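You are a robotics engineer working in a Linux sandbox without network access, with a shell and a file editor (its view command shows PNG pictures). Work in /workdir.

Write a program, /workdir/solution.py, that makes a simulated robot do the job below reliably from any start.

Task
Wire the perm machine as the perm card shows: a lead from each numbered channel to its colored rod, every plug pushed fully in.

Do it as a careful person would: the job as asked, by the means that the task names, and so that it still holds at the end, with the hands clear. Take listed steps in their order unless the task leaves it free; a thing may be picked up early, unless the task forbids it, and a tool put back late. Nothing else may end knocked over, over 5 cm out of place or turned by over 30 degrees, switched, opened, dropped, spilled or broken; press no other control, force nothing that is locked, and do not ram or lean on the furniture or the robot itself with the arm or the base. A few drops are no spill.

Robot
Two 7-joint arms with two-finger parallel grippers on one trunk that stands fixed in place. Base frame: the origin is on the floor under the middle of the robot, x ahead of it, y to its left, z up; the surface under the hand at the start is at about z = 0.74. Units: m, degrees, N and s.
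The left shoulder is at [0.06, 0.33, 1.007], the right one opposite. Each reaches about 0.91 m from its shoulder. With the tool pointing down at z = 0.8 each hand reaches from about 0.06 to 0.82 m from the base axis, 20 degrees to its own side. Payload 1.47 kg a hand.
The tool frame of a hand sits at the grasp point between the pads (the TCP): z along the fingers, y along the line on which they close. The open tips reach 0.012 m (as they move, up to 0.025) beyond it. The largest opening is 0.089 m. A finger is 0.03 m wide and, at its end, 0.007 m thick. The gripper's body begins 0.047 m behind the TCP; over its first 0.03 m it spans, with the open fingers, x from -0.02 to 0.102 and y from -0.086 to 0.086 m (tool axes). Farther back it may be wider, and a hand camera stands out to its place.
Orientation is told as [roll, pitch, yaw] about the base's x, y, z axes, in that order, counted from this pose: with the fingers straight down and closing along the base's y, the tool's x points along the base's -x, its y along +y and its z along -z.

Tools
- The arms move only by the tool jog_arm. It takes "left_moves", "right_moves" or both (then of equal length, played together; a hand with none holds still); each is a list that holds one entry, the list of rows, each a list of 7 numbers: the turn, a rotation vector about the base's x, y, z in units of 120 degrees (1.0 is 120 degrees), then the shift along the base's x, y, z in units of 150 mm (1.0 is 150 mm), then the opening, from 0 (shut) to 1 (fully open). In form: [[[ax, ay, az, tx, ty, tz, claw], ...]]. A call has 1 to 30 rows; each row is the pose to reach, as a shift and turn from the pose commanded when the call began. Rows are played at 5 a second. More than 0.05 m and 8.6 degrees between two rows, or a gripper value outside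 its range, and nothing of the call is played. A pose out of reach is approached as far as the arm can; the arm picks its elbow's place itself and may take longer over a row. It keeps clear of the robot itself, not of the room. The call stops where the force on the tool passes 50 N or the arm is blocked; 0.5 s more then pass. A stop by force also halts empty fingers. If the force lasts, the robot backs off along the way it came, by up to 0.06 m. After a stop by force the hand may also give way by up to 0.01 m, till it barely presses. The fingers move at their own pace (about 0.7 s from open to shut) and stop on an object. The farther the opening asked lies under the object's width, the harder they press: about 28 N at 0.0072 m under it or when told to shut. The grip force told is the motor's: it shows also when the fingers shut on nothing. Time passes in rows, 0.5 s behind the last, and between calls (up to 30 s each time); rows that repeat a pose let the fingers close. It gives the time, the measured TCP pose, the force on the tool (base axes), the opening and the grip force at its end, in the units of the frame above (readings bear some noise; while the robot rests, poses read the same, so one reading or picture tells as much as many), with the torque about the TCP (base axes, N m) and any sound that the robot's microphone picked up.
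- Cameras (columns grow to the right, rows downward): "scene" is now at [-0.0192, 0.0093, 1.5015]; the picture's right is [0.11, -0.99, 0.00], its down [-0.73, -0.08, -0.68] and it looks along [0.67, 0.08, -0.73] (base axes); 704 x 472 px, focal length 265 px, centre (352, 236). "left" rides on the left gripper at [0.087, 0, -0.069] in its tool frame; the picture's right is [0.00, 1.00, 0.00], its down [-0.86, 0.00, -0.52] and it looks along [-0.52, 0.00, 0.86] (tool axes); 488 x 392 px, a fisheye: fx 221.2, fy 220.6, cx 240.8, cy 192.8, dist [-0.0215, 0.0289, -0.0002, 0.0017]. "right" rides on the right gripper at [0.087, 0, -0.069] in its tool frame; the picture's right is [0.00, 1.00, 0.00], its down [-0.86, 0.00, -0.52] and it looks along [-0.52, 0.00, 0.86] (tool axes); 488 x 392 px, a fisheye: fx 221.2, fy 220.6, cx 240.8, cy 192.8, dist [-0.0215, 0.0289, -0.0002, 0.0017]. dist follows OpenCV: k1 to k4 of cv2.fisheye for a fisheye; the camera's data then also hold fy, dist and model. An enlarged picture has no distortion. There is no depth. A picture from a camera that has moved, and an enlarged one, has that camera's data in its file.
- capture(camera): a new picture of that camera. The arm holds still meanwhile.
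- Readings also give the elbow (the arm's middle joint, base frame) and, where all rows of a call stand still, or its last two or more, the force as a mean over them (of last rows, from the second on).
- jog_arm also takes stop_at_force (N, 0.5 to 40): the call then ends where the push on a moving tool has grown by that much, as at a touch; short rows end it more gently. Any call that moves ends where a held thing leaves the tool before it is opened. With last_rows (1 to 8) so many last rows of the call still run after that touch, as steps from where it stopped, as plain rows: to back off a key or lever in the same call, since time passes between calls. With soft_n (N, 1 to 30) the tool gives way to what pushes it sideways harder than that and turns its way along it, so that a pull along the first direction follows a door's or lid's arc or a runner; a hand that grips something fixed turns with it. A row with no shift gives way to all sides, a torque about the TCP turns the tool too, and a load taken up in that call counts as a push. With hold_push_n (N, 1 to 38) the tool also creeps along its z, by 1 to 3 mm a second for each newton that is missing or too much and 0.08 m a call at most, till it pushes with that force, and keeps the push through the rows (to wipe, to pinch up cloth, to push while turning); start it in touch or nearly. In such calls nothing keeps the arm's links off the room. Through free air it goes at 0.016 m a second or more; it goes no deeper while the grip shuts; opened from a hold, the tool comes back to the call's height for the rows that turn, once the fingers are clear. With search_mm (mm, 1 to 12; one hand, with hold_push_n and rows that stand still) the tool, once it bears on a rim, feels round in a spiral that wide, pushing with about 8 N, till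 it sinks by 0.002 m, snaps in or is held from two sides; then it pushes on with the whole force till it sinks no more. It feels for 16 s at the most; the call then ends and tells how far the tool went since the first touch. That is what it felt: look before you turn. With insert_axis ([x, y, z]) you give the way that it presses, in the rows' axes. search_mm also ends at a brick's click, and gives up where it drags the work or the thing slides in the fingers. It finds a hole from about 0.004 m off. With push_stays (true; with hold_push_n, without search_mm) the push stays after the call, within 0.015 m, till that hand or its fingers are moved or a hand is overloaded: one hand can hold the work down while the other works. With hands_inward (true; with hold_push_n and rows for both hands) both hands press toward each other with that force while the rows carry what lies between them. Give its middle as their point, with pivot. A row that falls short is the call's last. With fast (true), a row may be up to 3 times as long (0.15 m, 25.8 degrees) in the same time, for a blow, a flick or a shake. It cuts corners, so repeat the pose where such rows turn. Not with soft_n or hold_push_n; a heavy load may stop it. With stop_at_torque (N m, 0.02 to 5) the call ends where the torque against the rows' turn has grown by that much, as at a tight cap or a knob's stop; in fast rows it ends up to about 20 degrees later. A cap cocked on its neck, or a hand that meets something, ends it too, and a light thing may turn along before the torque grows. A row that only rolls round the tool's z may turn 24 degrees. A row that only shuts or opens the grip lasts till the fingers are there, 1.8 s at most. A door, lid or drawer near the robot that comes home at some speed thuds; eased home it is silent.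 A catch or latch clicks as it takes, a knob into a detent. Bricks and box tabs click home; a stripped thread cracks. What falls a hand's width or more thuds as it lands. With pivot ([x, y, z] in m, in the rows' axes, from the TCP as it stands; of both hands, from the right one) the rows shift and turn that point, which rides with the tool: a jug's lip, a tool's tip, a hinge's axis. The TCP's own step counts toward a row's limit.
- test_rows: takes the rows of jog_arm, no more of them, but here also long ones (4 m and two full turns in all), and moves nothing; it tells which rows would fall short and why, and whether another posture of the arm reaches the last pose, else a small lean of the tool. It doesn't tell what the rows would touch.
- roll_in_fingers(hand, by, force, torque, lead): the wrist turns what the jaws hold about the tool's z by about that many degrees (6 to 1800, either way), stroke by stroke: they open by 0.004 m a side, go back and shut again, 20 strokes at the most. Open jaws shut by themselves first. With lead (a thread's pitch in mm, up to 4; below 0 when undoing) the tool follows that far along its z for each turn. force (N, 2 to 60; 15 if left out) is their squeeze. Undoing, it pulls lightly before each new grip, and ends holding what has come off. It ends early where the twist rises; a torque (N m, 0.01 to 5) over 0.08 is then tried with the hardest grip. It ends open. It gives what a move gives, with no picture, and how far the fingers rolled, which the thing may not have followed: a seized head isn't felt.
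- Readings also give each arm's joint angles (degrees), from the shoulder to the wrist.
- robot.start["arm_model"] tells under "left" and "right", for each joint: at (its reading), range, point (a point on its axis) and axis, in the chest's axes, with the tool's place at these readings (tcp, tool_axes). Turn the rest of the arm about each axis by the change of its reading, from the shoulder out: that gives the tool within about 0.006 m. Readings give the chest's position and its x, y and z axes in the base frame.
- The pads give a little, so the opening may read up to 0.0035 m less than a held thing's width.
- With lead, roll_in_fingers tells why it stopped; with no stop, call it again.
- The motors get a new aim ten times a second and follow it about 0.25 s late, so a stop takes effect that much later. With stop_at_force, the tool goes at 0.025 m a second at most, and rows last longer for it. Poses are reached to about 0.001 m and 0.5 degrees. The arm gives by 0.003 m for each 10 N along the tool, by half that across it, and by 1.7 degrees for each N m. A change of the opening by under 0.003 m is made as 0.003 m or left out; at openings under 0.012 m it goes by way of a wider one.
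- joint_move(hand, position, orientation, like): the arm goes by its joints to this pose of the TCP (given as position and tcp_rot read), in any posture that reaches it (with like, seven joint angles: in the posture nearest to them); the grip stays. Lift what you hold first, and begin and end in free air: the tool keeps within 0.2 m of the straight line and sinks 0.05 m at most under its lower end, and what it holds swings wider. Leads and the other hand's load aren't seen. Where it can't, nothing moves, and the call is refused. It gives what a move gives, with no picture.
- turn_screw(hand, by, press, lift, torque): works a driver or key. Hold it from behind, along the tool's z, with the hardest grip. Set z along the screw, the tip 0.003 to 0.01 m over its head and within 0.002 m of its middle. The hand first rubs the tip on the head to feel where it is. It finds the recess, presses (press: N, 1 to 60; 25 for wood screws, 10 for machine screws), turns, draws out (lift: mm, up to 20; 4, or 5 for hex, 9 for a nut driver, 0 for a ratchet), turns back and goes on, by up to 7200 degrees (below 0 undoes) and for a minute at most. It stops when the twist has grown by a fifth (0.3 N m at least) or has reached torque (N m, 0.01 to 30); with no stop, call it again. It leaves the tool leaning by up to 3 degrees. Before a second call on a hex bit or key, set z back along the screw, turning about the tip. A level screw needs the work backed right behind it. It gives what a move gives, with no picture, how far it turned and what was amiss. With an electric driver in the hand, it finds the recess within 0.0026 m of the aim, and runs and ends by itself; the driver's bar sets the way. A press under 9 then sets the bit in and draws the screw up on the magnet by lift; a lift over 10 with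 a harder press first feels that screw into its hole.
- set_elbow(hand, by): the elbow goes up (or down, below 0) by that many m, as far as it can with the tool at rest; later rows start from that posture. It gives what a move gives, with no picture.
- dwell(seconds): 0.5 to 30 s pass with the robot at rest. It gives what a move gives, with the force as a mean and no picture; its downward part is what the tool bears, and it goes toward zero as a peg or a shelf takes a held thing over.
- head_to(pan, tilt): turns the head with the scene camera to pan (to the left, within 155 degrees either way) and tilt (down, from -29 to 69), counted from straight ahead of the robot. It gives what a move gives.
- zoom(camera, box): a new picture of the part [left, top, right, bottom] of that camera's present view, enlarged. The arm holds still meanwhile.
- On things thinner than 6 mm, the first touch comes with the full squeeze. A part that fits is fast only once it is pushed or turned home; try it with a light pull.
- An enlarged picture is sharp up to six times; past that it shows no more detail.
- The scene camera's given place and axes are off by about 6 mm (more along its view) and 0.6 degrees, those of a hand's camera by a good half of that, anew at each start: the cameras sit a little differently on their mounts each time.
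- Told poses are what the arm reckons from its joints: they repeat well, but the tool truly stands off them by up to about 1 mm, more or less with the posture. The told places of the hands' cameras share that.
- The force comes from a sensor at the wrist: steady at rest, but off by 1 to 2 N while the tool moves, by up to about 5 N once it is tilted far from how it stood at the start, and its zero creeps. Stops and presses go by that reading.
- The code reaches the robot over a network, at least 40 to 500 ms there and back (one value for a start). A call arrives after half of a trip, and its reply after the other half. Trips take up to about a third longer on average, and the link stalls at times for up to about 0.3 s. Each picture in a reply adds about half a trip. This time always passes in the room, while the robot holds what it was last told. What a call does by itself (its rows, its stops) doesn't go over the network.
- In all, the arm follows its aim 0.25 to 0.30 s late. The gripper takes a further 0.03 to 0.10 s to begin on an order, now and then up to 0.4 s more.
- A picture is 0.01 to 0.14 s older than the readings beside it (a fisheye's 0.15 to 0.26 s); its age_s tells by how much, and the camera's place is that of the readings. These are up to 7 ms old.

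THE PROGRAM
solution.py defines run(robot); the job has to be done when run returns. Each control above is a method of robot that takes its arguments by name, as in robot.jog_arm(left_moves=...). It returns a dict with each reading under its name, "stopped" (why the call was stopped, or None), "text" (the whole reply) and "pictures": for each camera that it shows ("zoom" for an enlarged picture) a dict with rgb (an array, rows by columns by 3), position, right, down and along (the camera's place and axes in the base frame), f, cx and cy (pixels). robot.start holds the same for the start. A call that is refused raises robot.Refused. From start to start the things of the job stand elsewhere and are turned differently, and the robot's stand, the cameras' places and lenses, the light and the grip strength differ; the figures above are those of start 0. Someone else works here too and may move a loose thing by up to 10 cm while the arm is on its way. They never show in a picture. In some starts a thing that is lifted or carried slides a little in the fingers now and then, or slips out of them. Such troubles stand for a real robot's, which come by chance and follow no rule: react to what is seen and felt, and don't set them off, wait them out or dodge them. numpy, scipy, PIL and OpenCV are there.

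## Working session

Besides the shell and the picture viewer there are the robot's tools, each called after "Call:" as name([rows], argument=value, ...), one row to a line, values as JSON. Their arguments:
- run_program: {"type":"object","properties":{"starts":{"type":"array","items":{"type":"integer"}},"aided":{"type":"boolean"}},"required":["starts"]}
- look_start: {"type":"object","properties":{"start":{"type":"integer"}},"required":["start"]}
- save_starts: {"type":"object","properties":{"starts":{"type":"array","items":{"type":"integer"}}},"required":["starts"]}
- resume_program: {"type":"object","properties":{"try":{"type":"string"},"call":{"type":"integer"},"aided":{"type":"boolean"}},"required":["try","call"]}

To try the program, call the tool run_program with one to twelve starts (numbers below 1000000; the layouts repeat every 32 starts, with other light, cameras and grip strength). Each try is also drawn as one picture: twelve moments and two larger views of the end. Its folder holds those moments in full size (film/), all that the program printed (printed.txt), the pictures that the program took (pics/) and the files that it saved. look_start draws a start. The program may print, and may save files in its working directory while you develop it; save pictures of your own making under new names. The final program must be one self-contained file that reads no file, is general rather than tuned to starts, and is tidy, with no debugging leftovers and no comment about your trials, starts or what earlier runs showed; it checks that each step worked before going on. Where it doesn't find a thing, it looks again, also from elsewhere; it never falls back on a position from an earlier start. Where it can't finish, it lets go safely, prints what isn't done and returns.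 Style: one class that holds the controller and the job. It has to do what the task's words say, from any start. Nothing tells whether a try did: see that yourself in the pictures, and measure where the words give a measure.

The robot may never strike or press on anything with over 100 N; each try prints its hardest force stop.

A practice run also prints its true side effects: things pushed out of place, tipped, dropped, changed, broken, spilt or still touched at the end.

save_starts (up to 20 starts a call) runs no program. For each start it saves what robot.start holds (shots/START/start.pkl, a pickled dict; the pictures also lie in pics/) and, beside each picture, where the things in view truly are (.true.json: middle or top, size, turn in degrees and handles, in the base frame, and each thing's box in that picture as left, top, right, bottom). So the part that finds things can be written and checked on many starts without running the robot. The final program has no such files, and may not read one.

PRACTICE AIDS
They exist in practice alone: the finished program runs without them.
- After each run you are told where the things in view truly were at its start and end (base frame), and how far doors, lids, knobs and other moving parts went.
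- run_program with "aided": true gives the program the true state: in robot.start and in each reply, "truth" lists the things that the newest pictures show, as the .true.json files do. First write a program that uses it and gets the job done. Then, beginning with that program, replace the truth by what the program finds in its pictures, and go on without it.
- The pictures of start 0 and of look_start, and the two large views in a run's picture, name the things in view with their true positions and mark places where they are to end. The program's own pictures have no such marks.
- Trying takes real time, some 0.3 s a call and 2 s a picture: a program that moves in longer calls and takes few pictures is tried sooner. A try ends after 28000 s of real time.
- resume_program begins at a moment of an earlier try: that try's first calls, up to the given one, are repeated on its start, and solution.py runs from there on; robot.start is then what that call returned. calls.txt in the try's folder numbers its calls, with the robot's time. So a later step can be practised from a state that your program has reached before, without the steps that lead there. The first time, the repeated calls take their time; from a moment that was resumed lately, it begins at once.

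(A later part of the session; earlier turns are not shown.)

```bash
cd /workdir && ls runs/043_start17 && ls runs/043_start17/pics | wc -l && sed -n 1,140p runs/043_start17/calls.txt | cut -c1-150
```

```text
calls.txt
film
film.png
pics
printed.txt
solution.py
466
1 6.1 s joint_move
2 8.8 s joint_move
3 10.1 s head_to
4 10.2 s capture
5 10.3 s zoom
6 10.4 s zoom
7 10.5 s zoom
8 10.7 s zoom
9 10.8 s zoom
10 10.9 s zoom
11 15.8 s jog_arm
12 16.9 s dwell
13 17.0 s zoom
14 18.2 s jog_arm
15 19.3 s dwell
16 19.3 s zoom
17 20.6 s jog_arm
18 21.7 s dwell
19 21.8 s zoom
20 23.1 s jog_arm
21 24.1 s dwell
22 24.2 s zoom
23 25.4 s jog_arm
24 26.4 s dwell
25 26.5 s zoom
26 31.9 s jog_arm
27 34.7 s joint_move
28 38.8 s jog_arm
29 39.8 s dwell
30 39.9 s zoom
31 41.1 s jog_arm
32 42.2 s dwell
33 42.3 s zoom
34 43.7 s jog_arm
35 44.8 s dwell
36 44.9 s zoom
37 46.2 s jog_arm
38 47.3 s dwell
39 47.4 s zoom
40 49.3 s jog_arm
41 50.4 s dwell
42 50.4 s zoom
43 56.6 s jog_arm
44 58.4 s joint_move
45 58.5 s capture
46 58.6 s zoom
47 58.7 s zoom
48 58.9 s zoom
49 59.0 s zoom
50 59.1 s zoom
51 59.2 s zoom
52 67.6 s jog_arm
53 68.6 s dwell
54 68.7 s zoom
55 72.7 s jog_arm
56 74.1 s jog_arm
57 77.2 s jog_arm
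58 78.5 s jog_arm
59 80.0 s jog_arm
60 81.2 s jog_arm
61 83.9 s jog_arm
62 89.9 s jog_arm
63 93.1 s joint_move
64 93.2 s capture
65 93.3 s zoom
66 93.4 s zoom
67 93.6 s zoom
68 93.7 s zoom
69 93.8 s zoom
70 94.0 s zoom
71 102.5 s jog_arm
72 103.5 s dwell
73 103.6 s zoom
74 107.0 s jog_arm
75 110.8 s jog_arm
76 112.2 s jog_arm
77 114.3 s jog_arm
78 117.2 s jog_arm
79 120.7 s jog_arm
80 123.8 s jog_arm
81 125.0 s jog_arm
82 127.6 s jog_arm
83 133.9 s jog_arm
84 135.4 s joint_move
85 135.5 s capture
86 135.6 s zoom
87 135.7 s zoom
88 135.8 s zoom
89 136.0 s zoom
90 136.1 s zoom
91 136.2 s zoom
92 144.6 s jog_arm
93 145.6 s dwell
94 145.7 s zoom
95 147.8 s jog_arm
96 149.2 s jog_arm
97 153.0 s jog_arm
98 154.5 s jog_arm
99 156.6 s jog_arm
100 161.7 s jog_arm
101 165.2 s jog_arm
102 168.3 s jog_arm
103 169.8 s jog_arm
104 172.4 s jog_arm
105 173.6 s jog_arm
106 176.4 s jog_arm
107 180.6 s jog_arm
108 182.0 s joint_move
109 182.1 s capture
110 182.2 s zoom
111 182.3 s zoom
112 182.5 s zoom
113 182.6 s zoom
114 182.7 s zoom
115 182.8 s zoom
116 191.0 s jog_arm
117 192.1 s dwell
118 192.2 s zoom
119 195.7 s jog_arm
120 199.3 s jog_arm
121 200.5 s jog_arm
122 202.6 s jog_arm
123 203.7 s dwell
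124 203.7 s zoom
125 209.3 s jog_arm
126 212.8 s jog_arm
127 215.8 s jog_arm
128 217.0 s jog_arm
129 219.7 s jog_arm
130 220.9 s jog_arm
131 223.5 s jog_arm
132 227.9 s jog_arm
133 229.2 s joint_move
134 229.3 s capture
135 229.4 s zoom
136 229.6 s zoom
137 229.7 s zoom
138 229.8 s zoom
139 230.0 s zoom
140 230.1 s zoom
```

View /workdir/runs/043_start17/film.png

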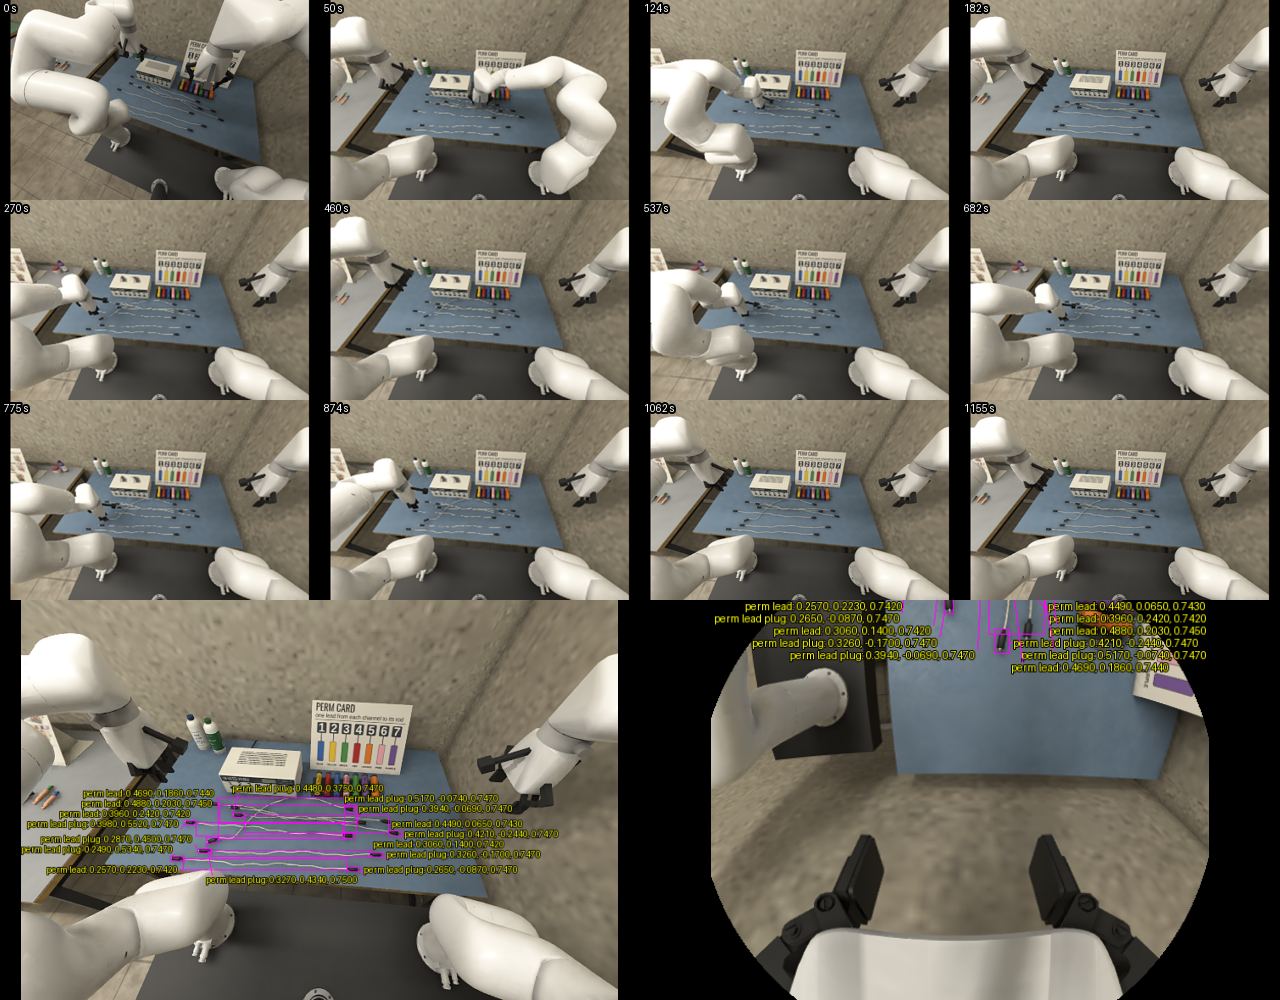

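```bash
cd /workdir && wc -l src/*.py && cat src/70_job.py
```

```text
  193 src/00_head.py
  151 src/10_motion.py
   87 src/20_pictures.py
  211 src/30_equipment.py
  227 src/40_table.py
  211 src/50_grasp.py
  167 src/60_wire.py
  223 src/70_job.py
    4 src/90_tail.py
 1474 total

    # ------------------------------------------------------------------ the job

    def open_leads(self):
        """The jacks, by hand, of each lead of the card that is not yet plugged in at both ends.

        Inner ones come first, so that wired cords cover as little of the table as can be.
        """
        leads = [{"left": k, "right": rod} for k, rod in enumerate(self.rod_of)]
        return sorted((jacks for jacks in leads if any(k not in self.seated[hand] for hand, k in jacks.items())),
                      key=lambda jacks: max(JACKS - 0.5 - jacks["left"], jacks["right"]))

    def loose(self):
        """How many plugs should be lying loose."""
        return sum(JACKS - len(jacks) for jacks in self.seated.values())

    def served(self):
        """The jacks, by hand, that have their plugs or are the next to get them."""
        return {hand: self.seated[hand] | {jacks[hand] for jacks in self.open_leads()[:1]} for hand in HANDS}

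    def unfinished(self):
        """For a lead that is plugged in at one end only: the hand for its loose end, and its jacks."""
        return next(((hand, jacks) for jacks in self.open_leads() for hand in HANDS
                     if jacks[OTHER[hand]] in self.seated[OTHER[hand]]), None)

    def anchor(self, hand):
        """Where the cord leaves the seated plug of a lead that this hand has to finish, or None."""
        loose, jacks = self.unfinished() or (None, None)
        if loose != hand:
            return None
        row = self.rows[OTHER[hand]]
        return row.jacks[jacks[OTHER[hand]]] - self.way(row.heading) * (SHOULDER + TAIL)

    def take_firmly(self, hand, plug):
        if not self.take(hand, plug):
            raise self.Setback("a plug lay awkwardly and has to be laid down afresh")

    def taker(self, plug):
        """A hand that can take a plug, that of its own side if it can, and its plan; or None, None."""
        plans = ((hand, self.plan_grasp(hand, self.table, plug)) for hand in (plug.side, OTHER[plug.side]))
        return next(((hand, plan) for hand, plan in plans if plan), (None, None))

    def relocate(self, plug):
        hand = self.taker(plug)[0] or plug.side
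        self.take(hand, plug)
        self.lay_down(hand)

    def drag(self, plug):
        """Draw a plug outward, and up where that is not enough, so that its hidden or hemmed-in far end follows."""
        hand = plug.side = self.taker(plug)[0] or plug.side
        length = (self.cord_length or 0.6) + 2 * TAIL
        if plug.far_end is None:
            far_end, length = plug.place - self.way(self.across(hand)) * length, length + 0.04 + 0.02 * self.idle
        else:
            self.tries.append(("drag", plug.far_end))
            far_end, length = plug.far_end, length + 0.05 * self.tried("drag", plug.far_end)
        self.take(hand, plug)
        run = (self.bench(0.2, 0.42 * OUTWARD[hand]) - far_end) * [1, 1, 0]
        foot = far_end + run * min(1.0, length / np.linalg.norm(run))
        self.travel({hand: (foot + UP * 0.09, self.tool(self.across(hand)))})
        height = np.sqrt(np.clip(length ** 2 - run @ run, 0.08 ** 2, 0.45 ** 2))
        self.move({hand: self.shifted(hand, UP * (height - 0.07))}, stop_at_force=SNAG)
        if not self.held[hand]:
            raise self.Setback("a plug slipped out of the fingers")
        plug.far_end = None
        self.lay_down(hand)

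    def finish(self, leads):
        """Plug in the loose end of a lead whose other end is seated."""
        hand, jacks = self.unfinished()
        anchor = self.anchor(hand)

        def doubt(plug):
            paired = any(lead.doubt < 100 and lead.plugs[plug.side] is plug for lead in leads)
            tried = any(np.linalg.norm(np.subtract(pair, [anchor, plug.place]), axis=1).max() < 0.03
                        for pair in self.strangers)
            too_far = np.linalg.norm(plug.place - anchor) > self.cord_length + TAIL + 0.02
            return np.linalg.norm(plug.place - self.last_held[hand]) + 0.3 * paired + tried + 2 * too_far

        plug = min(self.table.plugs, key=doubt)
        plug.side = hand
        if self.taker(plug)[0] != hand:
            (self.slide_out if self.plan_pinch(hand, plug) else self.relocate)(plug)
            return
        self.take_firmly(hand, plug)
        if self.tug([hand], anchor):
            self.travel({hand: self.before(hand, jacks[hand], 0.06, 0.015)})
            self.plug_in(hand, jacks[hand])
        else:
            self.strangers.append((anchor, self.lay_down(hand)))

    def wire(self, lead):
        """Take both ends of a lead, the more awkward one first, prove that they belong together, and plug them in."""
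        jacks = self.open_leads()[0]
        second, first = sorted(HANDS, key=lambda hand: self.plan_grasp(hand, self.table, lead.plugs[hand]).cost)
        self.take_firmly(first, lead.plugs[first])
        self.make_way(first, lead.plugs[second].place, 0.32)
        self.take_firmly(second, lead.plugs[second])
        if not self.tug(HANDS):
            self.strangers.append([self.lay_down(hand) for hand in HANDS])
            return
        # Brought up from well back, the cord trails in a bow and does not buckle in front of other jacks.
        place = np.mean([self.aim[hand][0] for hand in HANDS], 0)
        shift = self.way(self.rows["left"].heading) * min(max(self.on_bench(place)[0] - 0.25, NEAREST - place[0]), 0)
        self.move({hand: self.shifted(hand, shift + UP * 0.01) for hand in HANDS}, stop_at_force=SNAG)
        goals = {hand: self.before(hand, jacks[hand], 0.06, 0.015) for hand in HANDS}
        crowding = max(0.24 - np.linalg.norm(goals["left"][0] - goals["right"][0]), 0)
        goals["right"] = (goals["right"][0] + self.way(self.across("right")) * crowding, goals["right"][1])
        self.travel(goals)
        self.check_grip("right")
        self.plug_in("left", jacks["left"])
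        self.make_way("left", self.rows["right"].jacks[jacks["right"]], 0.22)
        self.plug_in("right", jacks["right"])

    def make_way(self, hand, place, distance):
        """Move a hand outward till it is at least a distance to the side of a place."""
        outward = self.way(self.across(hand))
        lack = distance - (self.aim[hand][0] - place) @ outward
        if lack > 0:
            self.travel({hand: self.shifted(hand, outward * lack + UP * 0.03)})

    def urgency(self, lead):
        """A lead is wired early if it lies near the machine, and above all where wired cords will hang."""
        places = np.array([plug.place for plug in lead.plugs.values()])
        return 2 * max(*self.burial(places), 0) - self.on_bench(places)[0].min() - 0.0002 * lead.doubt

    def options(self, lead, rank):
        """What may be done next with a lead, as (cost, deed). What was tried in vain costs more each time.

        First the plugs are shifted that lie close by the equipment or where the next cord will hang.
        Then the most urgent lead is wired, or freed for that; the others come in only if all this fails.
        """
        takers = {hand: self.taker(plug) for hand, plug in lead.plugs.items()}
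        ready = {hand: taker == hand and plan.firm for hand, (taker, plan) in takers.items()}
        failures = {hand: self.tried("take", plug.place) for hand, plug in lead.plugs.items()}
        effort = {hand: (plan.cost / 30 if plan else 5.0) + 0.6 * failures[hand] for hand, (_, plan) in takers.items()}
        delay = 2.0 + (4.0 + 0.2 * rank if rank else 0.0)
        if all(ready.values()):
            yield delay + 1.2 * sum(failures.values()), partial(self.wire, lead)
        for hand, plug in lead.plugs.items():
            hemmed_in = not ready[hand] and self.on_bench(plug.place)[0] < 0.06
            in_the_way = rank and self.burial(plug.place, self.served()) > 0.01
            if self.idle < 9 and (hemmed_in or in_the_way):
                cost = 0.0
            elif not ready[hand] or failures[hand]:
                cost = delay + 1.2 * ready[hand]
            else:
                continue
            yield cost + effort[hand], partial(self.relocate, plug)
            if self.plan_pinch(hand, plug):
                yield cost + 0.7 + 0.6 * self.tried("slide", plug.place), partial(self.slide_out, plug)
            yield (cost + 0.9 + 0.6 * self.tried("drag", plug.place) + effort[OTHER[hand]],
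                   partial(self.drag, lead.plugs[OTHER[hand]]))

    def advance(self):
        """Look at the table and take the job one step further."""
        leads, plugs = sorted(self.survey(), key=self.urgency, reverse=True), self.table.plugs
        at_edge = [plug for plug in plugs if self.inset(plug.place) < 0.025 and self.tried("take", plug.place) < 2]
        odd = [plug for plug in plugs if plug.far_end is None]
        if not plugs:
            raise self.Setback("no loose plug was found")
        if len(plugs) > self.loose() and self.idle % 4 == 0:
            self.inspect()
        elif at_edge:
            self.relocate(at_edge[0])
        elif self.unfinished():
            self.finish(leads)
        elif odd and (not leads or self.idle < 6):
            self.drag(min(odd, key=lambda plug: self.tried("take", plug.place)))
        else:
            options = [option for rank, lead in enumerate(leads) for option in self.options(lead, rank)]
            min(options, key=lambda option: option[0])[1]()

    def inspect(self):
        """Look at every seated plug once more, since later work may have pulled at it."""
        for hand in HANDS:
            for k in sorted(self.seated[hand], reverse=hand == "right"):
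                self.confirm(hand, k)
            self.park([hand])

    def free_hands(self):
        """Lay down what the hands hold and raise them."""
        for hand in HANDS:
            with suppress(self.Setback, self.robot.Refused):
                if self.held[hand]:
                    self.lay_down(hand)
            with suppress(self.Setback, self.robot.Refused):
                if self.held[hand]:
                    self.set_down(hand)
                elif self.aim[hand][0][2] < TABLE + 0.1:
                    self.let_go(hand)

    def run(self):
        """Work till all is wired and checked, or till many rounds in a row have gained nothing."""
        fewest, checked = self.loose(), False
        while not checked and self.idle < 24:
            try:
                if not self.rod_of:
                    self.learn_equipment()
                if self.open_leads():
                    self.advance()
                if not self.open_leads():
                    self.inspect()
                    checked = True
            except (self.Setback, self.robot.Refused) as setback:
                print("Setback:", setback)
                self.free_hands()
            fewest, self.idle = min(fewest, self.loose()), 0 if self.loose() < fewest else self.idle + 1
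        with suppress(self.Setback, self.robot.Refused):
            self.park()
        self.report(checked)

    def report(self, checked):
        if not self.rod_of:
            print("Not done: the machine, the rods and the card could not be made out.")
        for jacks in self.open_leads():
            print(f"Not done: channel {jacks['left'] + 1} is not wired to rod {jacks['right'] + 1} from the left.")
        for hand, k in sorted(self.proud):
            print(f"Not done: the plug in {'channel' if hand == 'left' else 'rod'} {k + 1} is not fully in.")
        if checked and not self.proud:
            print("All leads are wired as the card shows.")
        elif self.rod_of and not self.open_leads() and not checked:
            print("Not done: the last look at the plugs.")
```

```bash
cd /workdir && cat src/50_grasp.py
```

```text
    # ------------------------------------------------------------------ taking and laying down plugs

    def look_at(self, hand, plug):
        """Hover over a plug and measure it with the hand's camera."""
        self.opening[hand] = 0.03
        hovers = ((plug.place - axes[:, 2] * height, axes) for height in np.arange(0.085, 0.17, 0.01)
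                  for axes in (self.tool(plug.heading, roll) for roll in (0, 8, -8, 16, -16)))
        pose = next((pose for pose in hovers if self.is_open(hand, pose, 0.03, 0.015)), None)
        if not pose:
            raise self.Setback("a plug is out of the hand's reach")
        self.travel({hand: pose})
        sheet = self.table_sheet([self.zoom(hand, [170, 115, 310, 255])], plug.place, (0.12, 0.12), 0.0004)
        sheet.plugs = self.find_plugs(sheet)

        def change(seen):
            return np.linalg.norm(seen.place - plug.place) / 0.035 + abs(self.wrap(seen.heading - plug.heading)) / 270

        seen = min(sheet.plugs, key=change, default=None)
        if not seen or change(seen) > 1:
            raise self.Setback("a plug was not where the head had seen it")
        return sheet, seen

    def clutter(self, sheet, plug):
        """How high other things lie round a plug, on a grid along it and across it."""
        along, across = np.arange(-0.05, 0.0401, 0.0005), np.arange(-0.025, 0.0251, 0.0005)
        pixels = self.pixel(sheet, plug.place + along[:, None, None] * self.way(plug.heading)
                            + across[:, None] * self.way(plug.heading + 90))
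        bodies = np.zeros(sheet.dark.shape, np.float32)
        for other in sheet.plugs:
            if other is not plug:
                for polygon in self.outline(sheet, other.place, other.heading):
                    cv2.fillConvexPoly(bodies, np.int32(polygon + self.pixel(sheet, other.place)), 1.0)
        cords = ndimage.binary_opening(self.sample(sheet.light, pixels) > 0.3, iterations=1)
        heights = np.where(self.sample(bodies, pixels) > 0.5, 2 * PLUG_RADIUS, cords * CORD)
        body = (np.abs(along) < SHOULDER - 0.003)[:, None] & (np.abs(across) < PLUG_RADIUS)
        covered = (cords & body).sum(1) >= 6
        heights[covered] = np.maximum(heights[covered], cords[covered] * 2 * PLUG_RADIUS)
        heights[covered, len(across) // 2 - 17] = heights[covered, len(across) // 2 + 17] = 2 * PLUG_RADIUS
        return along, across, heights

    def plan_grasp(self, hand, sheet, plug, failures=0):
        """The best way to take a plug by its sides, or None. Only a firm grasp is good for plugging in.

        Near the machine the hand rolls away from it, and beside a cord the fingers stop on top of that.
        A plug whose body is hemmed in is taken by its tail. After a failure another part of it is preferred.
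        """
        along, across, heights = self.clutter(sheet, plug)
        wish, plans = (0.0105, 0.0075, 0.032, -0.012)[failures % 4], []
        by_body = product((0.018, 0.013, 0.0105, 0.0075, 0.0, -0.006, -0.012, -0.018), (LOOSE_OPENING, 0.018))
        for behind, opening in [*by_body, (0.032, 0.018), (0.032, 0.013)]:
            radius = PLUG_RADIUS if behind < TAIL else CORD
            beside = (np.abs(across) > radius + 0.0007) & (np.abs(across) < opening / 2 + FINGER_END + 0.001)
            floor = heights[np.abs(along + behind) < FINGER_HALF + 0.001][:, beside].max()
            for yaw, roll in product((0, 12, -12), (0, 10, -10, 17, -17)):
                axes, gap = self.tool(plug.heading + yaw, roll), opening + abs(yaw) * 0.0005
                lowest = (gap / 2 + FINGER_END) * abs(axes[2, 1]) + min(floor, CORD)
                depth = (PLUG_RADIUS - lowest) / -axes[2, 2]
                firm = depth > 0.002 and 0.004 < behind < 0.014 and floor < PLUG_RADIUS
                cost = (abs(behind - wish) * (1500 if failures else 200) + (opening < LOOSE_OPENING)
                        + abs(yaw) * 0.6 + abs(roll) * 0.4 + floor * 2000 + 12 * (not firm))
                place = plug.place - self.way(plug.heading) * behind - axes[:, 2] * (FINGER_TIP - depth)
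                if depth > -0.001:
                    plans.append(Record(cost=cost, firm=firm, pose=(place, axes), opening=gap, on_table=not floor,
                                        rise=0.0004 - (gap / 2 - radius) * abs(axes[2, 1]),
                                        least_width=2 * radius - 0.005))
        return next((plan for plan in sorted(plans, key=lambda plan: plan.cost)
                     if self.is_open(hand, plan.pose, plan.opening, 0.003)), None)

    def plan_pinch(self, hand, plug):
        """A way to pinch a plug by the ends of its body with the hand's flat side to the equipment, or None."""
        heading = self.rows[hand].heading
        askew = (plug.heading - heading) % 180 - 90
        if abs(askew) > 35 or self.on_bench(plug.place)[0] > 0.055:
            return None
        for share, lean in product((1.0, 0.5, 0.0), (0, 7, 13, 17)):
            axes = self.turn(self.way(heading - 90) * lean) @ self.tool(heading + askew * share)
            pose = plug.place + axes @ [0.005, 0, -FINGER_TIP] + UP * 0.002, axes
            if self.is_open(hand, pose, 0.038, 0.003):
                return Record(pose=pose, opening=0.038, rise=0.0008, least_width=SHOULDER)
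        return None

    def touch_down(self, hand, pose):
        """Sink along the fingers till they touch, slowly near the pose; tells how far above it that was."""
        down = pose[1][:, 2]
        gaps = [*np.arange((pose[0] - self.aim[hand][0]) @ down - 0.003, 0.005, -0.003),
                *np.arange(0.005, -0.003, -0.0012)]
        self.play({hand: [(pose[0] - down * gap, pose[1]) for gap in gaps]}, stop_at_force=TOUCH)
        return (pose[0] - self.pose(hand)[0]) @ down

    def close_on(self, hand, plan, opening=0.0):
        """Lower the fingers as planned and shut them; tells how far above the planned pose they landed."""
        if not plan:
            raise self.Setback("there is no room for the hand at a plug")
        place, axes = plan.pose
        self.opening[hand] = plan.opening
        self.travel({hand: (place - axes[:, 2] * 0.03, axes)})
        high = self.touch_down(hand, plan.pose)
        self.grip(hand, opening, UP * plan.rise)
        if self.width(hand) < plan.least_width:
            raise self.Setback("the fingers did not close on a plug")
        return high

    def cord_start(self, view, middle, axis, paleness):
        """How far behind an expected plug's tail the dark plug ends and the cord begins, or None.

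        The cord has to be lighter than the table by the paleness, which is below 0 for one in the shade.
        """
        table = np.median(view.rgb[:len(view.rgb) // 3], (0, 1))
        image = np.log((np.float32(view.rgb[..., table.argmin()]) + 20) / (table.min() + 20))
        steps = np.arange(-0.012, 0.0151, 0.0002)
        points = (middle + UP * CORD / 2 - (TAIL + steps)[:, None] * axis
                  + np.array([-0.001, 0.0, 0.001])[:, None, None] * np.cross(UP, axis))
        level = self.sample(image, self.project(view, points) - 0.5).max(0)
        rise = ndimage.gaussian_filter1d(level, 2.5, order=1, mode="nearest")
        edges = [i for i in range(25, len(steps) - 13)
                 if rise[i] > 0.07 and level[i - 25:i - 4].max() < -0.25 and level[i + 4:i + 13].mean() > paleness]
        return steps[max(edges, key=rise.__getitem__)] if edges else None

    def gauge(self, hand):
        """How far the held plug seems to sit behind its expected place in the fingers, or None."""
        view, (place, axes) = self.zoom(hand, [195, 165, 285, 255]), self.pose(hand)
        return self.cord_start(view, place + axes @ self.held[hand].middle, -axes[:, 0], -0.5)

    def tried(self, deed, place):
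        """How often something was tried on a plug that still lies at a place."""
        return sum(name == deed and np.linalg.norm(place - there) < 0.012 for name, there in self.tries)

    def take(self, hand, plug):
        """Take a plug from the table and lift it; tells whether it is held fit for plugging in."""
        failures = self.tried("take", plug.place)
        self.tries.append(("take", plug.place))
        sheet, seen = self.look_at(hand, plug)
        plan = self.plan_grasp(hand, sheet, seen, failures)
        high, axes = self.close_on(hand, plan), plan.pose[1]
        middle = seen.place + UP * (high if high > PLUG_RADIUS or (plan.on_table and high < 0.002) else 0.0)
        held = self.held[hand] = Record(middle=(middle - self.pose(hand)[0]) @ axes * [1, 0, 1],
                                        plug=plug, least_width=plan.least_width)
        self.go({hand: self.shifted(hand, UP * 0.035 + axes[:, 0] * 0.008 - axes[:, 2] * [0.05, 0.05, 0])})
        self.tries.pop()
        return plan.firm and high < PLUG_RADIUS and held.middle[2] < FINGER_TIP - 0.0015 and self.sits_well(hand)

    def slide_out(self, plug):
        """Pinch a plug that lies too near the equipment, and slide it out along the table."""
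        hand = plug.side
        self.tries.append(("slide", plug.place))
        seen = self.look_at(hand, plug)[1]
        self.close_on(hand, self.plan_pinch(hand, seen), 2 * SHOULDER - 0.002)
        away = self.way(self.rows[hand].heading) * (self.on_bench(seen.place)[0] - 0.072)
        self.move({hand: self.shifted(hand, away)}, stop_at_force=2 * SNAG)
        self.let_go(hand)

    def sits_well(self, hand):
        """Whether a plug sits in the fingers as expected: square, level and not slid."""
        slid = self.gauge(hand) if self.held[hand] else None
        return slid is not None and -0.0026 < slid < 0.0034 and abs(self.width(hand) - 2 * PLUG_RADIUS) < 0.0013

    def holding(self, hand, middle, axes):
        """The pose with these tool axes that puts the held plug's middle at a place."""
        if not self.held[hand]:
            raise self.Setback("a plug slipped out of the fingers")
        return middle - axes @ self.held[hand].middle, axes

    def free_spot(self, hand, wish):
        """Where, near a wish, the held plug can lie on bare table, its cord clear of other plugs: place, heading."""
        plug, taken = self.held[hand].plug, np.float32(~self.table.bare)
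        backs, sides = np.array(list(product(np.arange(0.05, 0.32, 0.005), np.arange(0.05, 0.46, 0.01)))).T
        spots = np.array([self.bench(*spot) for spot in zip(backs, sides * OUTWARD[plug.side])]) + UP * PLUG_RADIUS
        clutter = 1.5 * cv2.blur(taken, (51, 17)) + 0.7 * cv2.blur(taken, (61, 41))
        cost = (np.linalg.norm((spots - wish)[:, :2], axis=1) + self.sample(clutter, self.pixel(self.table, spots))
                + 3 * np.maximum(self.burial(spots, self.served()) + 0.015, 0) + 0.5 * np.maximum(self.burial(spots), 0)
                + 3 * np.maximum(0.25 - sides, 0) + 10 * np.maximum([0.075 - self.inset(spot) for spot in spots], 0))
        headings = np.full(len(spots), self.across(plug.side))
        fixed_end = self.pose(OTHER[hand])[0] if self.held[OTHER[hand]] else self.anchor(plug.side)
        far_end = plug.far_end if fixed_end is None else fixed_end
        if far_end is not None:
            excess = np.linalg.norm(spots - far_end, axis=1) - self.cord_length
            cost += (0.7 if fixed_end is None else 20) * np.maximum(excess, 0) + 0.7 * np.maximum(-0.04 - excess, 0)
            headings += np.clip(self.wrap([self.heading(spot - far_end) for spot in spots] - headings), -30, 30)
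        ways = np.array([self.way(heading) for heading in headings])
        for offsets in (spots - other.place for other in self.table.plugs if other is not plug):
            along, aside = (offsets * ways).sum(1), np.cross(offsets, ways)[:, 2]
            cost += 0.15 * ((along > 0) & (along < 0.18) & (np.abs(aside) < 0.022))
        for k in np.argsort(cost):
            place, axes = self.holding(hand, spots[k], self.tool(headings[k]))
            if all(self.is_open(hand, (place - self.way(headings[k]) * run, axes), 0.03, 0.012) for run in (0, RUN_UP)):
                return spots[k], headings[k]
        raise self.Setback("there is no free place for a plug")

    def lay_down(self, hand, wish=None):
        """Put the held plug on a free spot, pin first so that the cord trails straight; gives the spot."""
        spot, heading = self.free_spot(hand, self.aim[hand][0] if wish is None else wish)
        place, axes = self.holding(hand, spot, self.tool(heading))
        place[2] = max(place[2], TABLE + FINGER_TIP)
        self.travel({hand: (place + UP * 0.03 - self.way(heading) * RUN_UP, axes)})
        self.travel({hand: (place + UP * 0.02, axes)})
        self.touch_down(hand, (place, axes))
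        self.let_go(hand)
        return spot

    def set_down(self, hand):
        """Give way to the cord's pull, sink till the plug touches, and let go."""
        (place, axes), pull = self.aim[hand], self.force(hand)
        place = place + 0.02 * pull / max(np.linalg.norm(pull), SNAG)
        self.move({hand: (np.append(place[:2], TABLE + FINGER_TIP), axes)}, step=0.005, stop_at_force=TOUCH)
        self.let_go(hand)

    def let_go(self, hand):
        self.held[hand] = None
        self.grip(hand, max(LOOSE_OPENING, self.width(hand) + 0.006))
        self.withdraw(hand, -self.aim[hand][1][:, 2] * 0.05)
```

```bash
cd /workdir && sed -n 55,200p src/00_head.py; cat src/10_motion.py
```

```text
class PermWiring:
    """The controller and the job."""

    class Setback(Exception):
        """A step did not work; the job goes on from a fresh look at the table."""

    def __init__(self, robot):
        self.robot = robot
        self.reply = robot.start
        self.aim = {hand: self.pose(hand) for hand in HANDS}
        self.opening = {hand: self.width(hand) for hand in HANDS}
        self.held = dict.fromkeys(HANDS)
        self.last_held = dict.fromkeys(HANDS)
        self.mount = {camera: np.zeros(6) for camera in HANDS + ("scene",)}
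        self.rows = {}
        self.rod_of = []
        self.seated = {hand: set() for hand in HANDS}
        self.proud = set()
        self.jack_error = {hand: np.zeros(3) for hand in HANDS}
        self.table = None
        self.table_edge = None
        self.cord_length = None
        self.strangers = []
        self.tries = []
        self.snapped = False
        self.idle = 0

    # ------------------------------------------------------------------ geometry

    @staticmethod
    def way(heading):
        """The level unit vector of a heading in degrees."""
        return np.array([np.cos(np.radians(heading)), np.sin(np.radians(heading)), 0.0])

    @staticmethod
    def heading(vector):
        return float(np.degrees(np.arctan2(vector[1], vector[0])))

    @staticmethod
    def wrap(angle):
        return (angle + 180.0) % 360.0 - 180.0

    @staticmethod
    def turn(vector):
        """The matrix of a rotation vector in degrees."""
        return Rotation.from_rotvec(vector, degrees=True).as_matrix()

    @staticmethod
    def turn_between(start, end):
        return Rotation.from_matrix(end @ start.T).as_rotvec(degrees=True)

    def tool(self, heading, roll=0.0):
        """Tool axes for a plug that points along a heading: fingers down, camera over the cord."""
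        return self.turn(self.way(heading) * roll) @ self.turn(UP * heading) @ TOOL_DOWN

    @staticmethod
    @cache
    def hand_points(opening):
        """Points on the hull of the hand, in tool axes."""
        pad, knuckle = opening / 2, 0.053 + 0.42 * opening
        # Each part runs from one cross-section (x from, x to, y from, y to, z) to another.
        parts = [((-FINGER_HALF, FINGER_HALF, pad, pad + FINGER_END, FINGER_TIP),
                  (-FINGER_HALF, FINGER_HALF, pad, pad + FINGER_END, -0.015)),
                 ((-0.012, 0.012, pad, pad + 0.013, 0.010), (-0.015, 0.015, pad, pad + 0.018, -0.021)),
                 ((-0.009, 0.009, pad, pad + 0.018, -0.018), (-0.009, 0.009, 0.03, knuckle, -0.042)),
                 ((-0.009, 0.009, 0.03, knuckle, -0.042), (-0.009, 0.009, 0.03, 0.052, -0.075)),
                 ((-HAND_BACK, HAND_BACK, 0.0, 0.051, -0.047), (-HAND_BACK, HAND_BACK, 0.0, 0.051, -0.11)),
                 ((-0.040, 0.040, 0.0, 0.020, -0.077), (-0.040, 0.040, 0.0, 0.020, -0.15)),
                 ((-0.028, 0.028, 0.0, 0.032, -0.077), (-0.030, 0.030, 0.0, 0.046, -0.15)),
                 ((0.070, 0.102, 0.0, 0.014, -0.055), (0.070, 0.102, 0.0, 0.014, -0.095))]
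        grid = np.array(list(product(np.linspace(0, 1, 5), repeat=3)))
        u, v, t = grid[(np.abs(grid - 0.5) == 0.5).sum(1) >= 2].T
        points = []
        for near, far in parts:
            x0, x1, y0, y1, z = np.outer(near, 1 - t) + np.outer(far, t)
            points.append(np.column_stack([x0 + (x1 - x0) * u, y0 + (y1 - y0) * v, z]))
        points = np.vstack(points)
        return np.vstack([points, points * [1, -1, 1]])

    def blocks(self):
        """The machine, the rack and the seated plugs as boxes: origin, axes, low corner, high corner."""
        for hand, row in self.rows.items():
            axes = self.turn(UP * row.heading)
            half = np.linalg.norm(row.jacks[0] - row.jacks[-1]) / 2
            if hand == "left":
                parts = [(0.0, 0.2, half + 0.036, MACHINE_HEIGHT - JACK_HEIGHT)]
            else:
                parts = [(0.0, 0.15, half + 0.015, 0.015), (-0.004, 0.15, half + 0.024, 0.012 - JACK_HEIGHT)]
            for front, back, side, top in parts:
                yield row.middle, axes, (front, -side, -JACK_HEIGHT), (back, side, top)
            for k in self.seated[hand]:
                yield row.jacks[k], axes, (-SHOULDER - TAIL, -PLUG_RADIUS, -PLUG_RADIUS), (0, PLUG_RADIUS, PLUG_RADIUS)

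    def room(self, place, axes, opening):
        """How far a hand in this pose keeps from the blocks."""
        points, least = place + self.hand_points(round(opening, 3)) @ axes.T, np.inf
        for origin, frame, low, high in self.blocks():
            local = (points - origin) @ frame
            gaps = np.maximum(low - local, local - high)
            least = min(least, (np.linalg.norm(np.maximum(gaps, 0), axis=1) + np.minimum(gaps.max(1), 0)).min())
        return least

    @staticmethod
    def stretch(hand, place, axes):
        """How far the wrist is from the shoulder in a pose."""
        offset = LEFT_SHOULDER * [1, OUTWARD[hand], 1] - place + axes[:, 2] * WRIST_BEHIND
        return np.hypot(offset @ axes[:, 2], np.linalg.norm(offset @ axes[:, :2]) - WRIST_ASIDE)

    def is_open(self, hand, pose, opening, gap):
        """Whether a pose is within easy reach and keeps a gap from the blocks."""
        return STRETCH[0] < self.stretch(hand, *pose) < STRETCH[1] and self.room(*pose, opening) > gap

    def bench(self, back=0.0, left=0.0):
        """A point on the table, measured from midway between the two rows of jacks."""
        middle, heading = (self.rows["left"].middle + self.rows["right"].middle) / 2, self.rows["left"].heading
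        return np.append(middle[:2], TABLE) - self.way(heading) * back + self.way(heading + 90) * left

    def on_bench(self, points):
        """The back and left measures of points, as bench() takes them."""
        local = (points - self.bench()) @ self.turn(UP * self.rows["left"].heading)
        return -local[..., 0], local[..., 1]

    def burial(self, points, jacks=None):
        """How deep points lie within the area that cords wired to some jacks (by hand), or to all, hang over."""
        back, left = self.on_bench(points)
        depth = 0.25 - back
        for hand in HANDS:
            served = self.rows[hand].jacks[list(jacks[hand] if jacks else range(JACKS))]
            edge = (self.on_bench(served)[1] * OUTWARD[hand]).max() + 0.04 - 0.8 * np.maximum(back - 0.1, 0)
            depth = np.minimum(depth, edge - left * OUTWARD[hand])
        return depth

    def inset(self, point):
        """How far a point lies within the table's edge."""
        return cv2.pointPolygonTest(np.float32(self.table_edge[:, :2]), (float(point[0]), float(point[1])), True)

    def across(self, hand):
        """The heading along the rows toward a hand's own side."""
        return self.rows[hand].heading + 90 * OUTWARD[hand]

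    # ------------------------------------------------------------------ motion

    def pose(self, hand):
        turned = Rotation.from_euler("xyz", self.reply[hand + "_tcp_rot"], degrees=True)
        return np.array(self.reply[hand + "_position"], float), turned.as_matrix() @ TOOL_DOWN

    def force(self, hand):
        return np.array(self.reply[hand + "_ft_force"], float)

    def width(self, hand):
        return float(self.reply[hand + "_gripper_width"])

    def moves(self, paths):
        """The rows that take each hand through a list of poses."""
        moves = {}
        for hand, path in paths.items():
            place, axes = self.aim[hand]
            claw = float(np.clip(self.opening[hand] / FULL_OPENING, 0, 1))
            moves[hand + "_moves"] = [[[*map(float, self.turn_between(axes, r) / 120),
                                        *map(float, (p - place) / 0.15), claw] for p, r in path]]
        return moves

    def play(self, paths, **options):
        """One call of jog_arm; tells whether it ran to its end."""
        self.reply = self.robot.jog_arm(**self.moves(paths), **options)
        for hand, path in paths.items():
            if self.reply["stopped"]:
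                line = [pose for leg in zip([self.aim[hand], *path], path)
                        for pose in self.between(*leg, np.linspace(0, 1, 9))]
                self.aim[hand] = min(line, key=lambda pose: sum(self.deviation(hand, pose) / [0.001, 0.5]))
                if not self.arrived(hand, self.aim[hand]):
                    self.aim[hand] = self.pose(hand)
            else:
                self.aim[hand] = path[-1]
        self.snapped |= "snap" in self.reply["text"]
        for hand in HANDS:
            if self.held[hand]:
                self.last_held[hand] = self.pose(hand)[0]
                if self.width(hand) < self.held[hand].least_width:
                    self.held[hand] = None
        return not self.reply["stopped"]

    def between(self, start, end, shares):
        spin = self.turn_between(start[1], end[1])
        return [(start[0] + (end[0] - start[0]) * s, self.turn(spin * s) @ start[1]) for s in shares]

    def move(self, goals, step=0.04, rows=1, **options):
        """Take the hands along straight lines to their goals (place, axes)."""
        start = {hand: self.aim[hand] for hand in goals}
        for hand, (place, axes) in goals.items():
            rows = max(rows, np.linalg.norm(place - start[hand][0]) / step,
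                       np.linalg.norm(self.turn_between(start[hand][1], axes)) / 7.0)
        shares = np.linspace(0, 1, int(np.ceil(rows)) + 1)[1:]
        return all(self.play({hand: self.between(start[hand], goal, shares[first:first + 30])
                              for hand, goal in goals.items()}, **options) for first in range(0, len(shares), 30))

    def deviation(self, hand, goal):
        place, axes = self.pose(hand)
        return np.array([np.linalg.norm(place - goal[0]), np.linalg.norm(self.turn_between(axes, goal[1]))])

    def arrived(self, hand, goal):
        return all(self.deviation(hand, goal) < [0.002, 1.2])

    def go(self, goals, step=0.04):
        """A move that has to arrive, by feel with a plug or down among the cords. A plug that snags is set down."""
        low = min(place[2] for hand, goal in goals.items() for place, _ in (self.aim[hand], goal)) < TABLE + 0.07
        feel = {"stop_at_force": SNAG} if low or any(self.held[hand] for hand in goals) else {}
        for _ in range(2):
            finished = self.move(goals, step, **feel)
            if finished and not all(self.arrived(hand, goal) for hand, goal in goals.items()):
                self.move(goals, rows=3)
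            goals = {hand: goal for hand, goal in goals.items() if not self.arrived(hand, goal)}
            self.aim.update({hand: self.pose(hand) for hand in goals})
            if not goals:
                return
            if not finished:
                break
        for hand in goals:
            if self.held[hand]:
                self.set_down(hand)
        raise self.Setback(f"the {' and '.join(goals)} hand did not get where it was sent")

    def shifted(self, hand, shift):
        return self.aim[hand][0] + shift, self.aim[hand][1]

    def grip(self, hand, opening, shift=0.0):
        self.opening[hand] = opening
        self.play({hand: [self.shifted(hand, shift)] * 2})

    def line_is_free(self, hand, start, end):
        opening = max(self.opening[hand], self.width(hand))
        rooms = [self.room(*pose, opening) for pose in self.between(start, end, np.linspace(0, 1, 16))]
        return min(rooms) >= min(0.015, rooms[0], rooms[-1]) - 0.001

    def wrist(self, hand, axes):
        """A tool's heading, counted outward within the turn that the wrist can make."""
        return (self.heading(-axes[:, 0]) * OUTWARD[hand] + 25) % 360 - 25

    def travel(self, goals):
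        """Go to the goals, rising first and sinking last where the equipment is in the way."""
        for hand, (place, axes) in goals.items():
            ends = [self.wrist(hand, r) for r in (self.aim[hand][1], axes)]
            if abs(ends[1] - ends[0]) > 170:
                halfway = np.append(self.aim[hand][0][:2], max(self.aim[hand][0][2], TABLE + 0.15))
                self.travel({hand: (halfway, self.tool(np.mean(ends) * OUTWARD[hand]))})
        for lift in np.arange(0, 0.2, 0.02):
            level = {hand: min(self.aim[hand][0][2], goal[0][2]) + lift for hand, goal in goals.items()}
            legs = {hand: [(np.append(p[:2], max(p[2], level[hand])), r) for p, r in (self.aim[hand], goal)]
                    for hand, goal in goals.items()}
            if all(self.line_is_free(hand, *leg) for hand, leg in legs.items()):
                break
        for stage in ({h: leg[0] for h, leg in legs.items()}, {h: leg[1] for h, leg in legs.items()}, goals):
            if any(np.linalg.norm(p - self.aim[h][0]) > 1e-4 or not np.allclose(r, self.aim[h][1], atol=1e-3)
                   for h, (p, r) in stage.items()):
                self.go(stage)

    def parking(self, hand):
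        """A pose in which the arm does not hide the table from the head's camera."""
        return np.array([0.34, 0.02 + 0.42 * OUTWARD[hand], 1.1]), self.tool(90 * OUTWARD[hand])

    def withdraw(self, hand, shift):
        """Raise an empty hand by feel. If a cord hangs on it, it opens further, gives way, and goes on from there."""
        top = self.aim[hand][0][2] + shift[2]
        for _ in range(4):
            rest = shift * (top - self.aim[hand][0][2]) / shift[2]
            if self.move({hand: self.shifted(hand, rest)}, stop_at_force=SNAG):
                return
            pull = self.force(hand)
            self.grip(hand, min(self.width(hand) + 0.008, FULL_OPENING))
            self.move({hand: self.shifted(hand, 0.03 * pull / max(np.linalg.norm(pull), TOUCH))}, stop_at_force=SNAG)
        raise self.Setback(f"the {hand} hand is caught")

    def park(self, hands=HANDS):
        """Raise the hands and take them out of the way by the joints, which also keeps the elbows in."""
        for hand in hands:
            (x, _, z), _ = self.aim[hand]
            if z < TABLE + 0.2:
                self.withdraw(hand, (UP - self.way(0) * 0.2 * (x > 0.45)) * (TABLE + 0.22 - z))
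        for hand in hands:
            goal = self.parking(hand)
            if self.arrived(hand, goal):
                continue
            angles = Rotation.from_matrix(goal[1] @ TOOL_DOWN).as_euler("xyz", degrees=True)
            try:
                self.reply = self.robot.joint_move(hand=hand, position=goal[0].tolist(),
                                                   orientation=angles.tolist(), like=POSTURE)
            except self.robot.Refused:
                self.travel({hand: goal})
            self.aim[hand] = goal if self.arrived(hand, goal) else self.pose(hand)
```

```bash
cd /workdir && cat devbase.py; ls runs/043_start17/pics | grep png | tr '\n' ' ' | cut -c1-3000
```

```text
# ---------------- development only
import pickle, time, traceback, functools, inspect
_f=open('log.txt','w')
np.set_printoptions(precision=4,suppress=True,linewidth=220)
def say(*a):
    print_(*a,file=_f); _f.flush()
import builtins
print_=builtins.print
print=lambda *a: say('PRINT',*a)
def extra(r): return [l for l in r['text'].split('\n') if not l.startswith(('left','right','chest','head','clock'))]
class Spy:
    def __init__(s,robot): s.r=robot; s.start=robot.start; s.Refused=robot.Refused; s.n=0; s.elbow=0; s.j1=0; s.last=robot.start
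    def __getattr__(s,name):
        def call(**kw):
            r=getattr(s.r,name)(**kw)
            if name!='test_rows':
                s.n+=1; s.last=r if 'clock' in r else s.last
            if 'right_elbow' in r: s.elbow=min(s.elbow,r['right_elbow'][1]); s.j1=min(s.j1,r['right_joint angles'][0])
            x=[l for l in extra(r) if not l.startswith(('hardest','stops so far','stopped in','picture','zoom','scene'))]
            if r.get('stopped') and 'as much as was asked' not in r['stopped']: say('   !!STOP',s.n,r['stopped'][:150])
            if x and name=='jog_arm': say('   **',s.n,x)
            return r
        return call
def brief(x):
    if isinstance(x,Record): return '{'+' '.join(f'{k}={brief(v)}' for k,v in vars(x).items() if k in('place','heading','score','firm','cost','turn','opening','doubt','plugs'))+'}' if not hasattr(x,'rgb') else 'img'
    if isinstance(x,dict): return '{'+' '.join(brief(v) for v in x.values())+'}'
    if isinstance(x,(list,tuple)): return '['+' '.join(map(brief,x))+']'
    if isinstance(x,np.ndarray): return 'R' if x.ndim>1 else '('+','.join(f'{v:.4f}' for v in x)+')'
    if isinstance(x,(float,np.floating)): return f'{x:.4g}'
    return str(x)
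def instrument(J,D):
    R=J.robot
    def wrap(name,args=True):
        f=getattr(J,name)
        def g(*a,**k):
            n=R.n
            try: r=f(*a,**k)
            except J.Setback as e:
                say(f'{n}-{R.n} t{J.reply["clock"]} {name}',brief(a) if args else '','SETBACK',e,*([(brief(J.pose(h)[0]),J.reply[h+'_tcp_rot'],J.reply[h+'_joint angles']) for h in a[0]] if name=='go' else [])); raise
            if name!='go' and not (name=='plan_grasp' and a[1] is J.table): say(f'{n}-{R.n} t{J.reply["clock"]} {name}',brief(a) if args else '','->',brief(r),*(['w',J.width(a[0])] if name in('gauge','take') else ['w',J.width(a[0]),J.force(a[0])] if name=='close_on' else []))
            return r
        setattr(J,name,g)
    for n in ('wire','look_at','plan_grasp','touch_down','gauge','take','lay_down','tug','push_in_grip','push_from_behind','standing_out','plug_in','measure_row','finish','drag','relocate','search','slide_out','set_down','close_on','go'): wrap(n,n not in('plan_grasp','finish','search','close_on'))
    z=J.zoom
    def zoom(c,b):
        v=z(c,b); v.n=R.n; v.caller=inspect.stack()[1].function; v.reply={k:x for k,x in J.reply.items() if k not in('pictures','text','arm_model')}; v.seated={h:set(x) for h,x in J.seated.items()}; v.held=dict(J.held); D['views'].append(v); return v
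    J.zoom=zoom
    sv=J.survey
    def survey():
        L=sv(); D['state'][R.n]=pickle.dumps({k:v for k,v in vars(J).items() if not callable(v) and k not in('robot','reply','table')})
        say(f'== {R.n} t{J.reply["clock"]} survey',len(J.table.plugs),brief(J.cord_length),[round(l.doubt) for l in L],J.seated); return L
    J.survey=survey
    pl=J.play
    def play(paths,**k):
        r=pl(paths,**k); c=[f.function for f in inspect.stack(0)[1:8]]
        f={h:np.linalg.norm(J.force(h)) for h in paths}
        if 'push' not in c and 'ease' not in c and 'touch_down' not in c and max(f.values())>(2.0 if 'tug' in c else 4.0): say('   force',R.n,[x for x in c if x not in('g','move','go','<genexpr>')][:2],{h:J.force(h).round(1).tolist() for h in paths})
        return r
    J.play=play
    ps=J.push
    def push(h,line,*a,**k):
        out=[]
        try:
            for d,l in ps(h,line,*a,**k):
                o=(J.pose(h)[0]-line[0])*1000; out.append(f'{d*1000:.1f}/{l:.0f}'+('S' if 'snap' in J.reply['text'] else '')); yield d,l
        finally: say('   push',h,' '.join(out),'off',np.round(o[1:],1),'w',J.width(h),J.reply[h+'_joint angles'])
    J.push=push
def run(robot):
    R=Spy(robot); J=PermWiring(R); D={'views':[],'state':{}}; instrument(J,D)
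    try: (body(J) if 'body' in globals() else J.run())
    except Exception: say(traceback.format_exc())
    say('END',J.seated,'elbow',R.elbow,'j1',R.j1,'rows',[J.rows[h].jacks[[0,-1],:2].ravel() for h in J.rows],J.mount,J.jack_error)
    D['rows']=J.rows; D['mount']=J.mount
    for v in D['views']: v.rgb=cv2.imencode('.jpg',v.rgb,[1,97,cv2.IMWRITE_JPEG_SAMPLING_FACTOR,cv2.IMWRITE_JPEG_SAMPLING_FACTOR_444])[1]
    pickle.dump(D,open('log.pkl','wb'))
def restore(J,run,n):
    D=pickle.load(open(f'/workdir/runs/{run}/log.pkl','rb'))
    S=pickle.loads(D['state'][max(k for k in D['state'] if k<=n)])
    for k in ('aim','opening'): S.pop(k)
    vars(J).update(S)
000_left.png 000_right.png 000_scene.png 005_scene.png 006_zoom.png 007_zoom.png 008_zoom.png 009_zoom.png 010_zoom.png 011_zoom.png 015_zoom.png 018_zoom.png 022_zoom.png 025_zoom.png 028_zoom.png 035_zoom.png 038_zoom.png 042_zoom.png 045_zoom.png 049_zoom.png 053_scene.png 054_zoom.png 055_zoom.png 056_zoom.png 057_zoom.png 058_zoom.png 059_zoom.png 063_zoom.png 077_scene.png 078_zoom.png 079_zoom.png 080_zoom.png 081_zoom.png 082_zoom.png 083_zoom.png 087_zoom.png 103_scene.png 104_zoom.png 105_zoom.png 106_zoom.png 107_zoom.png 108_zoom.png 109_zoom.png 113_zoom.png 132_scene.png 133_zoom.png 134_zoom.png 135_zoom.png 136_zoom.png 137_zoom.png 138_zoom.png 142_zoom.png 149_zoom.png 161_scene.png 162_zoom.png 163_zoom.png 164_zoom.png 165_zoom.png 166_zoom.png 167_zoom.png 170_zoom.png 177_zoom.png 189_scene.png 190_zoom.png 191_zoom.png 192_zoom.png 193_zoom.png 194_zoom.png 195_zoom.png 198_zoom.png 205_zoom.png 216_scene.png 217_zoom.png 218_zoom.png 219_zoom.png 220_zoom.png 221_zoom.png 222_zoom.png 225_zoom.png 232_zoom.png 243_scene.png 244_zoom.png 245_zoom.png 246_zoom.png 247_zoom.png 248_zoom.png 249_zoom.png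 252_zoom.png 259_zoom.png 270_scene.png 271_zoom.png 272_zoom.png 273_zoom.png 274_zoom.png 275_zoom.png 276_zoom.png 279_zoom.png 286_zoom.png 297_scene.png 298_zoom.png 299_zoom.png 300_zoom.png 301_zoom.png 302_zoom.png 303_zoom.png 306_zoom.png 312_zoom.png 323_scene.png 324_zoom.png 325_zoom.png 326_zoom.png 327_zoom.png 328_zoom.png 329_zoom.png 332_zoom.png 338_zoom.png 349_scene.png 350_zoom.png 351_zoom.png 352_zoom.png 353_zoom.png 354_zoom.png 355_zoom.png 358_zoom.png 364_zoom.png 375_scene.png 376_zoom.png 377_zoom.png 378_zoom.png 379_zoom.png 380_zoom.png 381_zoom.png 384_zoom.png 390_zoom.png 401_scene.png 402_zoom.png 403_zoom.png 404_zoom.png 405_zoom.png 406_zoom.png 407_zoom.png 410_zoom.png 416_zoom.png 427_scene.png 428_zoom.png 429_zoom.png 430_zoom.png 431_zoom.png 432_zoom.png 433_zoom.png 436_zoom.png 442_zoom.png 453_scene.png 454_zoom.png 455_zoom.png 456_zoom.png 457_zoom.png 458_zoom.png 459_zoom.png 462_zoom.png 468_zoom.png 479_scene.png 480_zoom.png 481_zoom.png 482_zoom.png 483_zoom.png 484_zoom.png 485_zoom.png 488_zoom.png 494_zoom.png 505_scene.png 506_zoom.png 507_zoom.png 508_zoom.png 509_zoom.png 510_zoom.png 511_zoom.png 514_zoom.png 520_zoom.png 531_scene.png 532_zoom.png 533_zoom.png 534_zoom.png 535_zoom.png 536_zoom.png 537_zoom.png 540_zoom.png 546_zoom.png 557_scene.png 558_zoom.png 559_zoom.png 560_zoom.png 561_zoom.png 562_zoom.png 563_zoom.png 566_zoom.png 572_zoom.png 582_scene.png 583_zoom.png 584_zoom.png 585_zoom.png 586_zoom.png 587_zoom.png 588_zoom.png 591_zoom.png 597_zoom.png 607_scene.png 608_zoom.png 609_zoom.png 610_zoom.png 611_zoom.png 612_zoom.png 613_zoom.png 616_zoom.png 622_zoom.png 632_scene.png 633_zoom.png 634_zoom.png 635_zoom.png 636_zoom.png 637_zoom.png 638_zoom.png 641_zoom.png 647_zoom.png 657_scene.png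 658_zoom.png 659_zoom.png 660_zoom.png 661_zoom.
```

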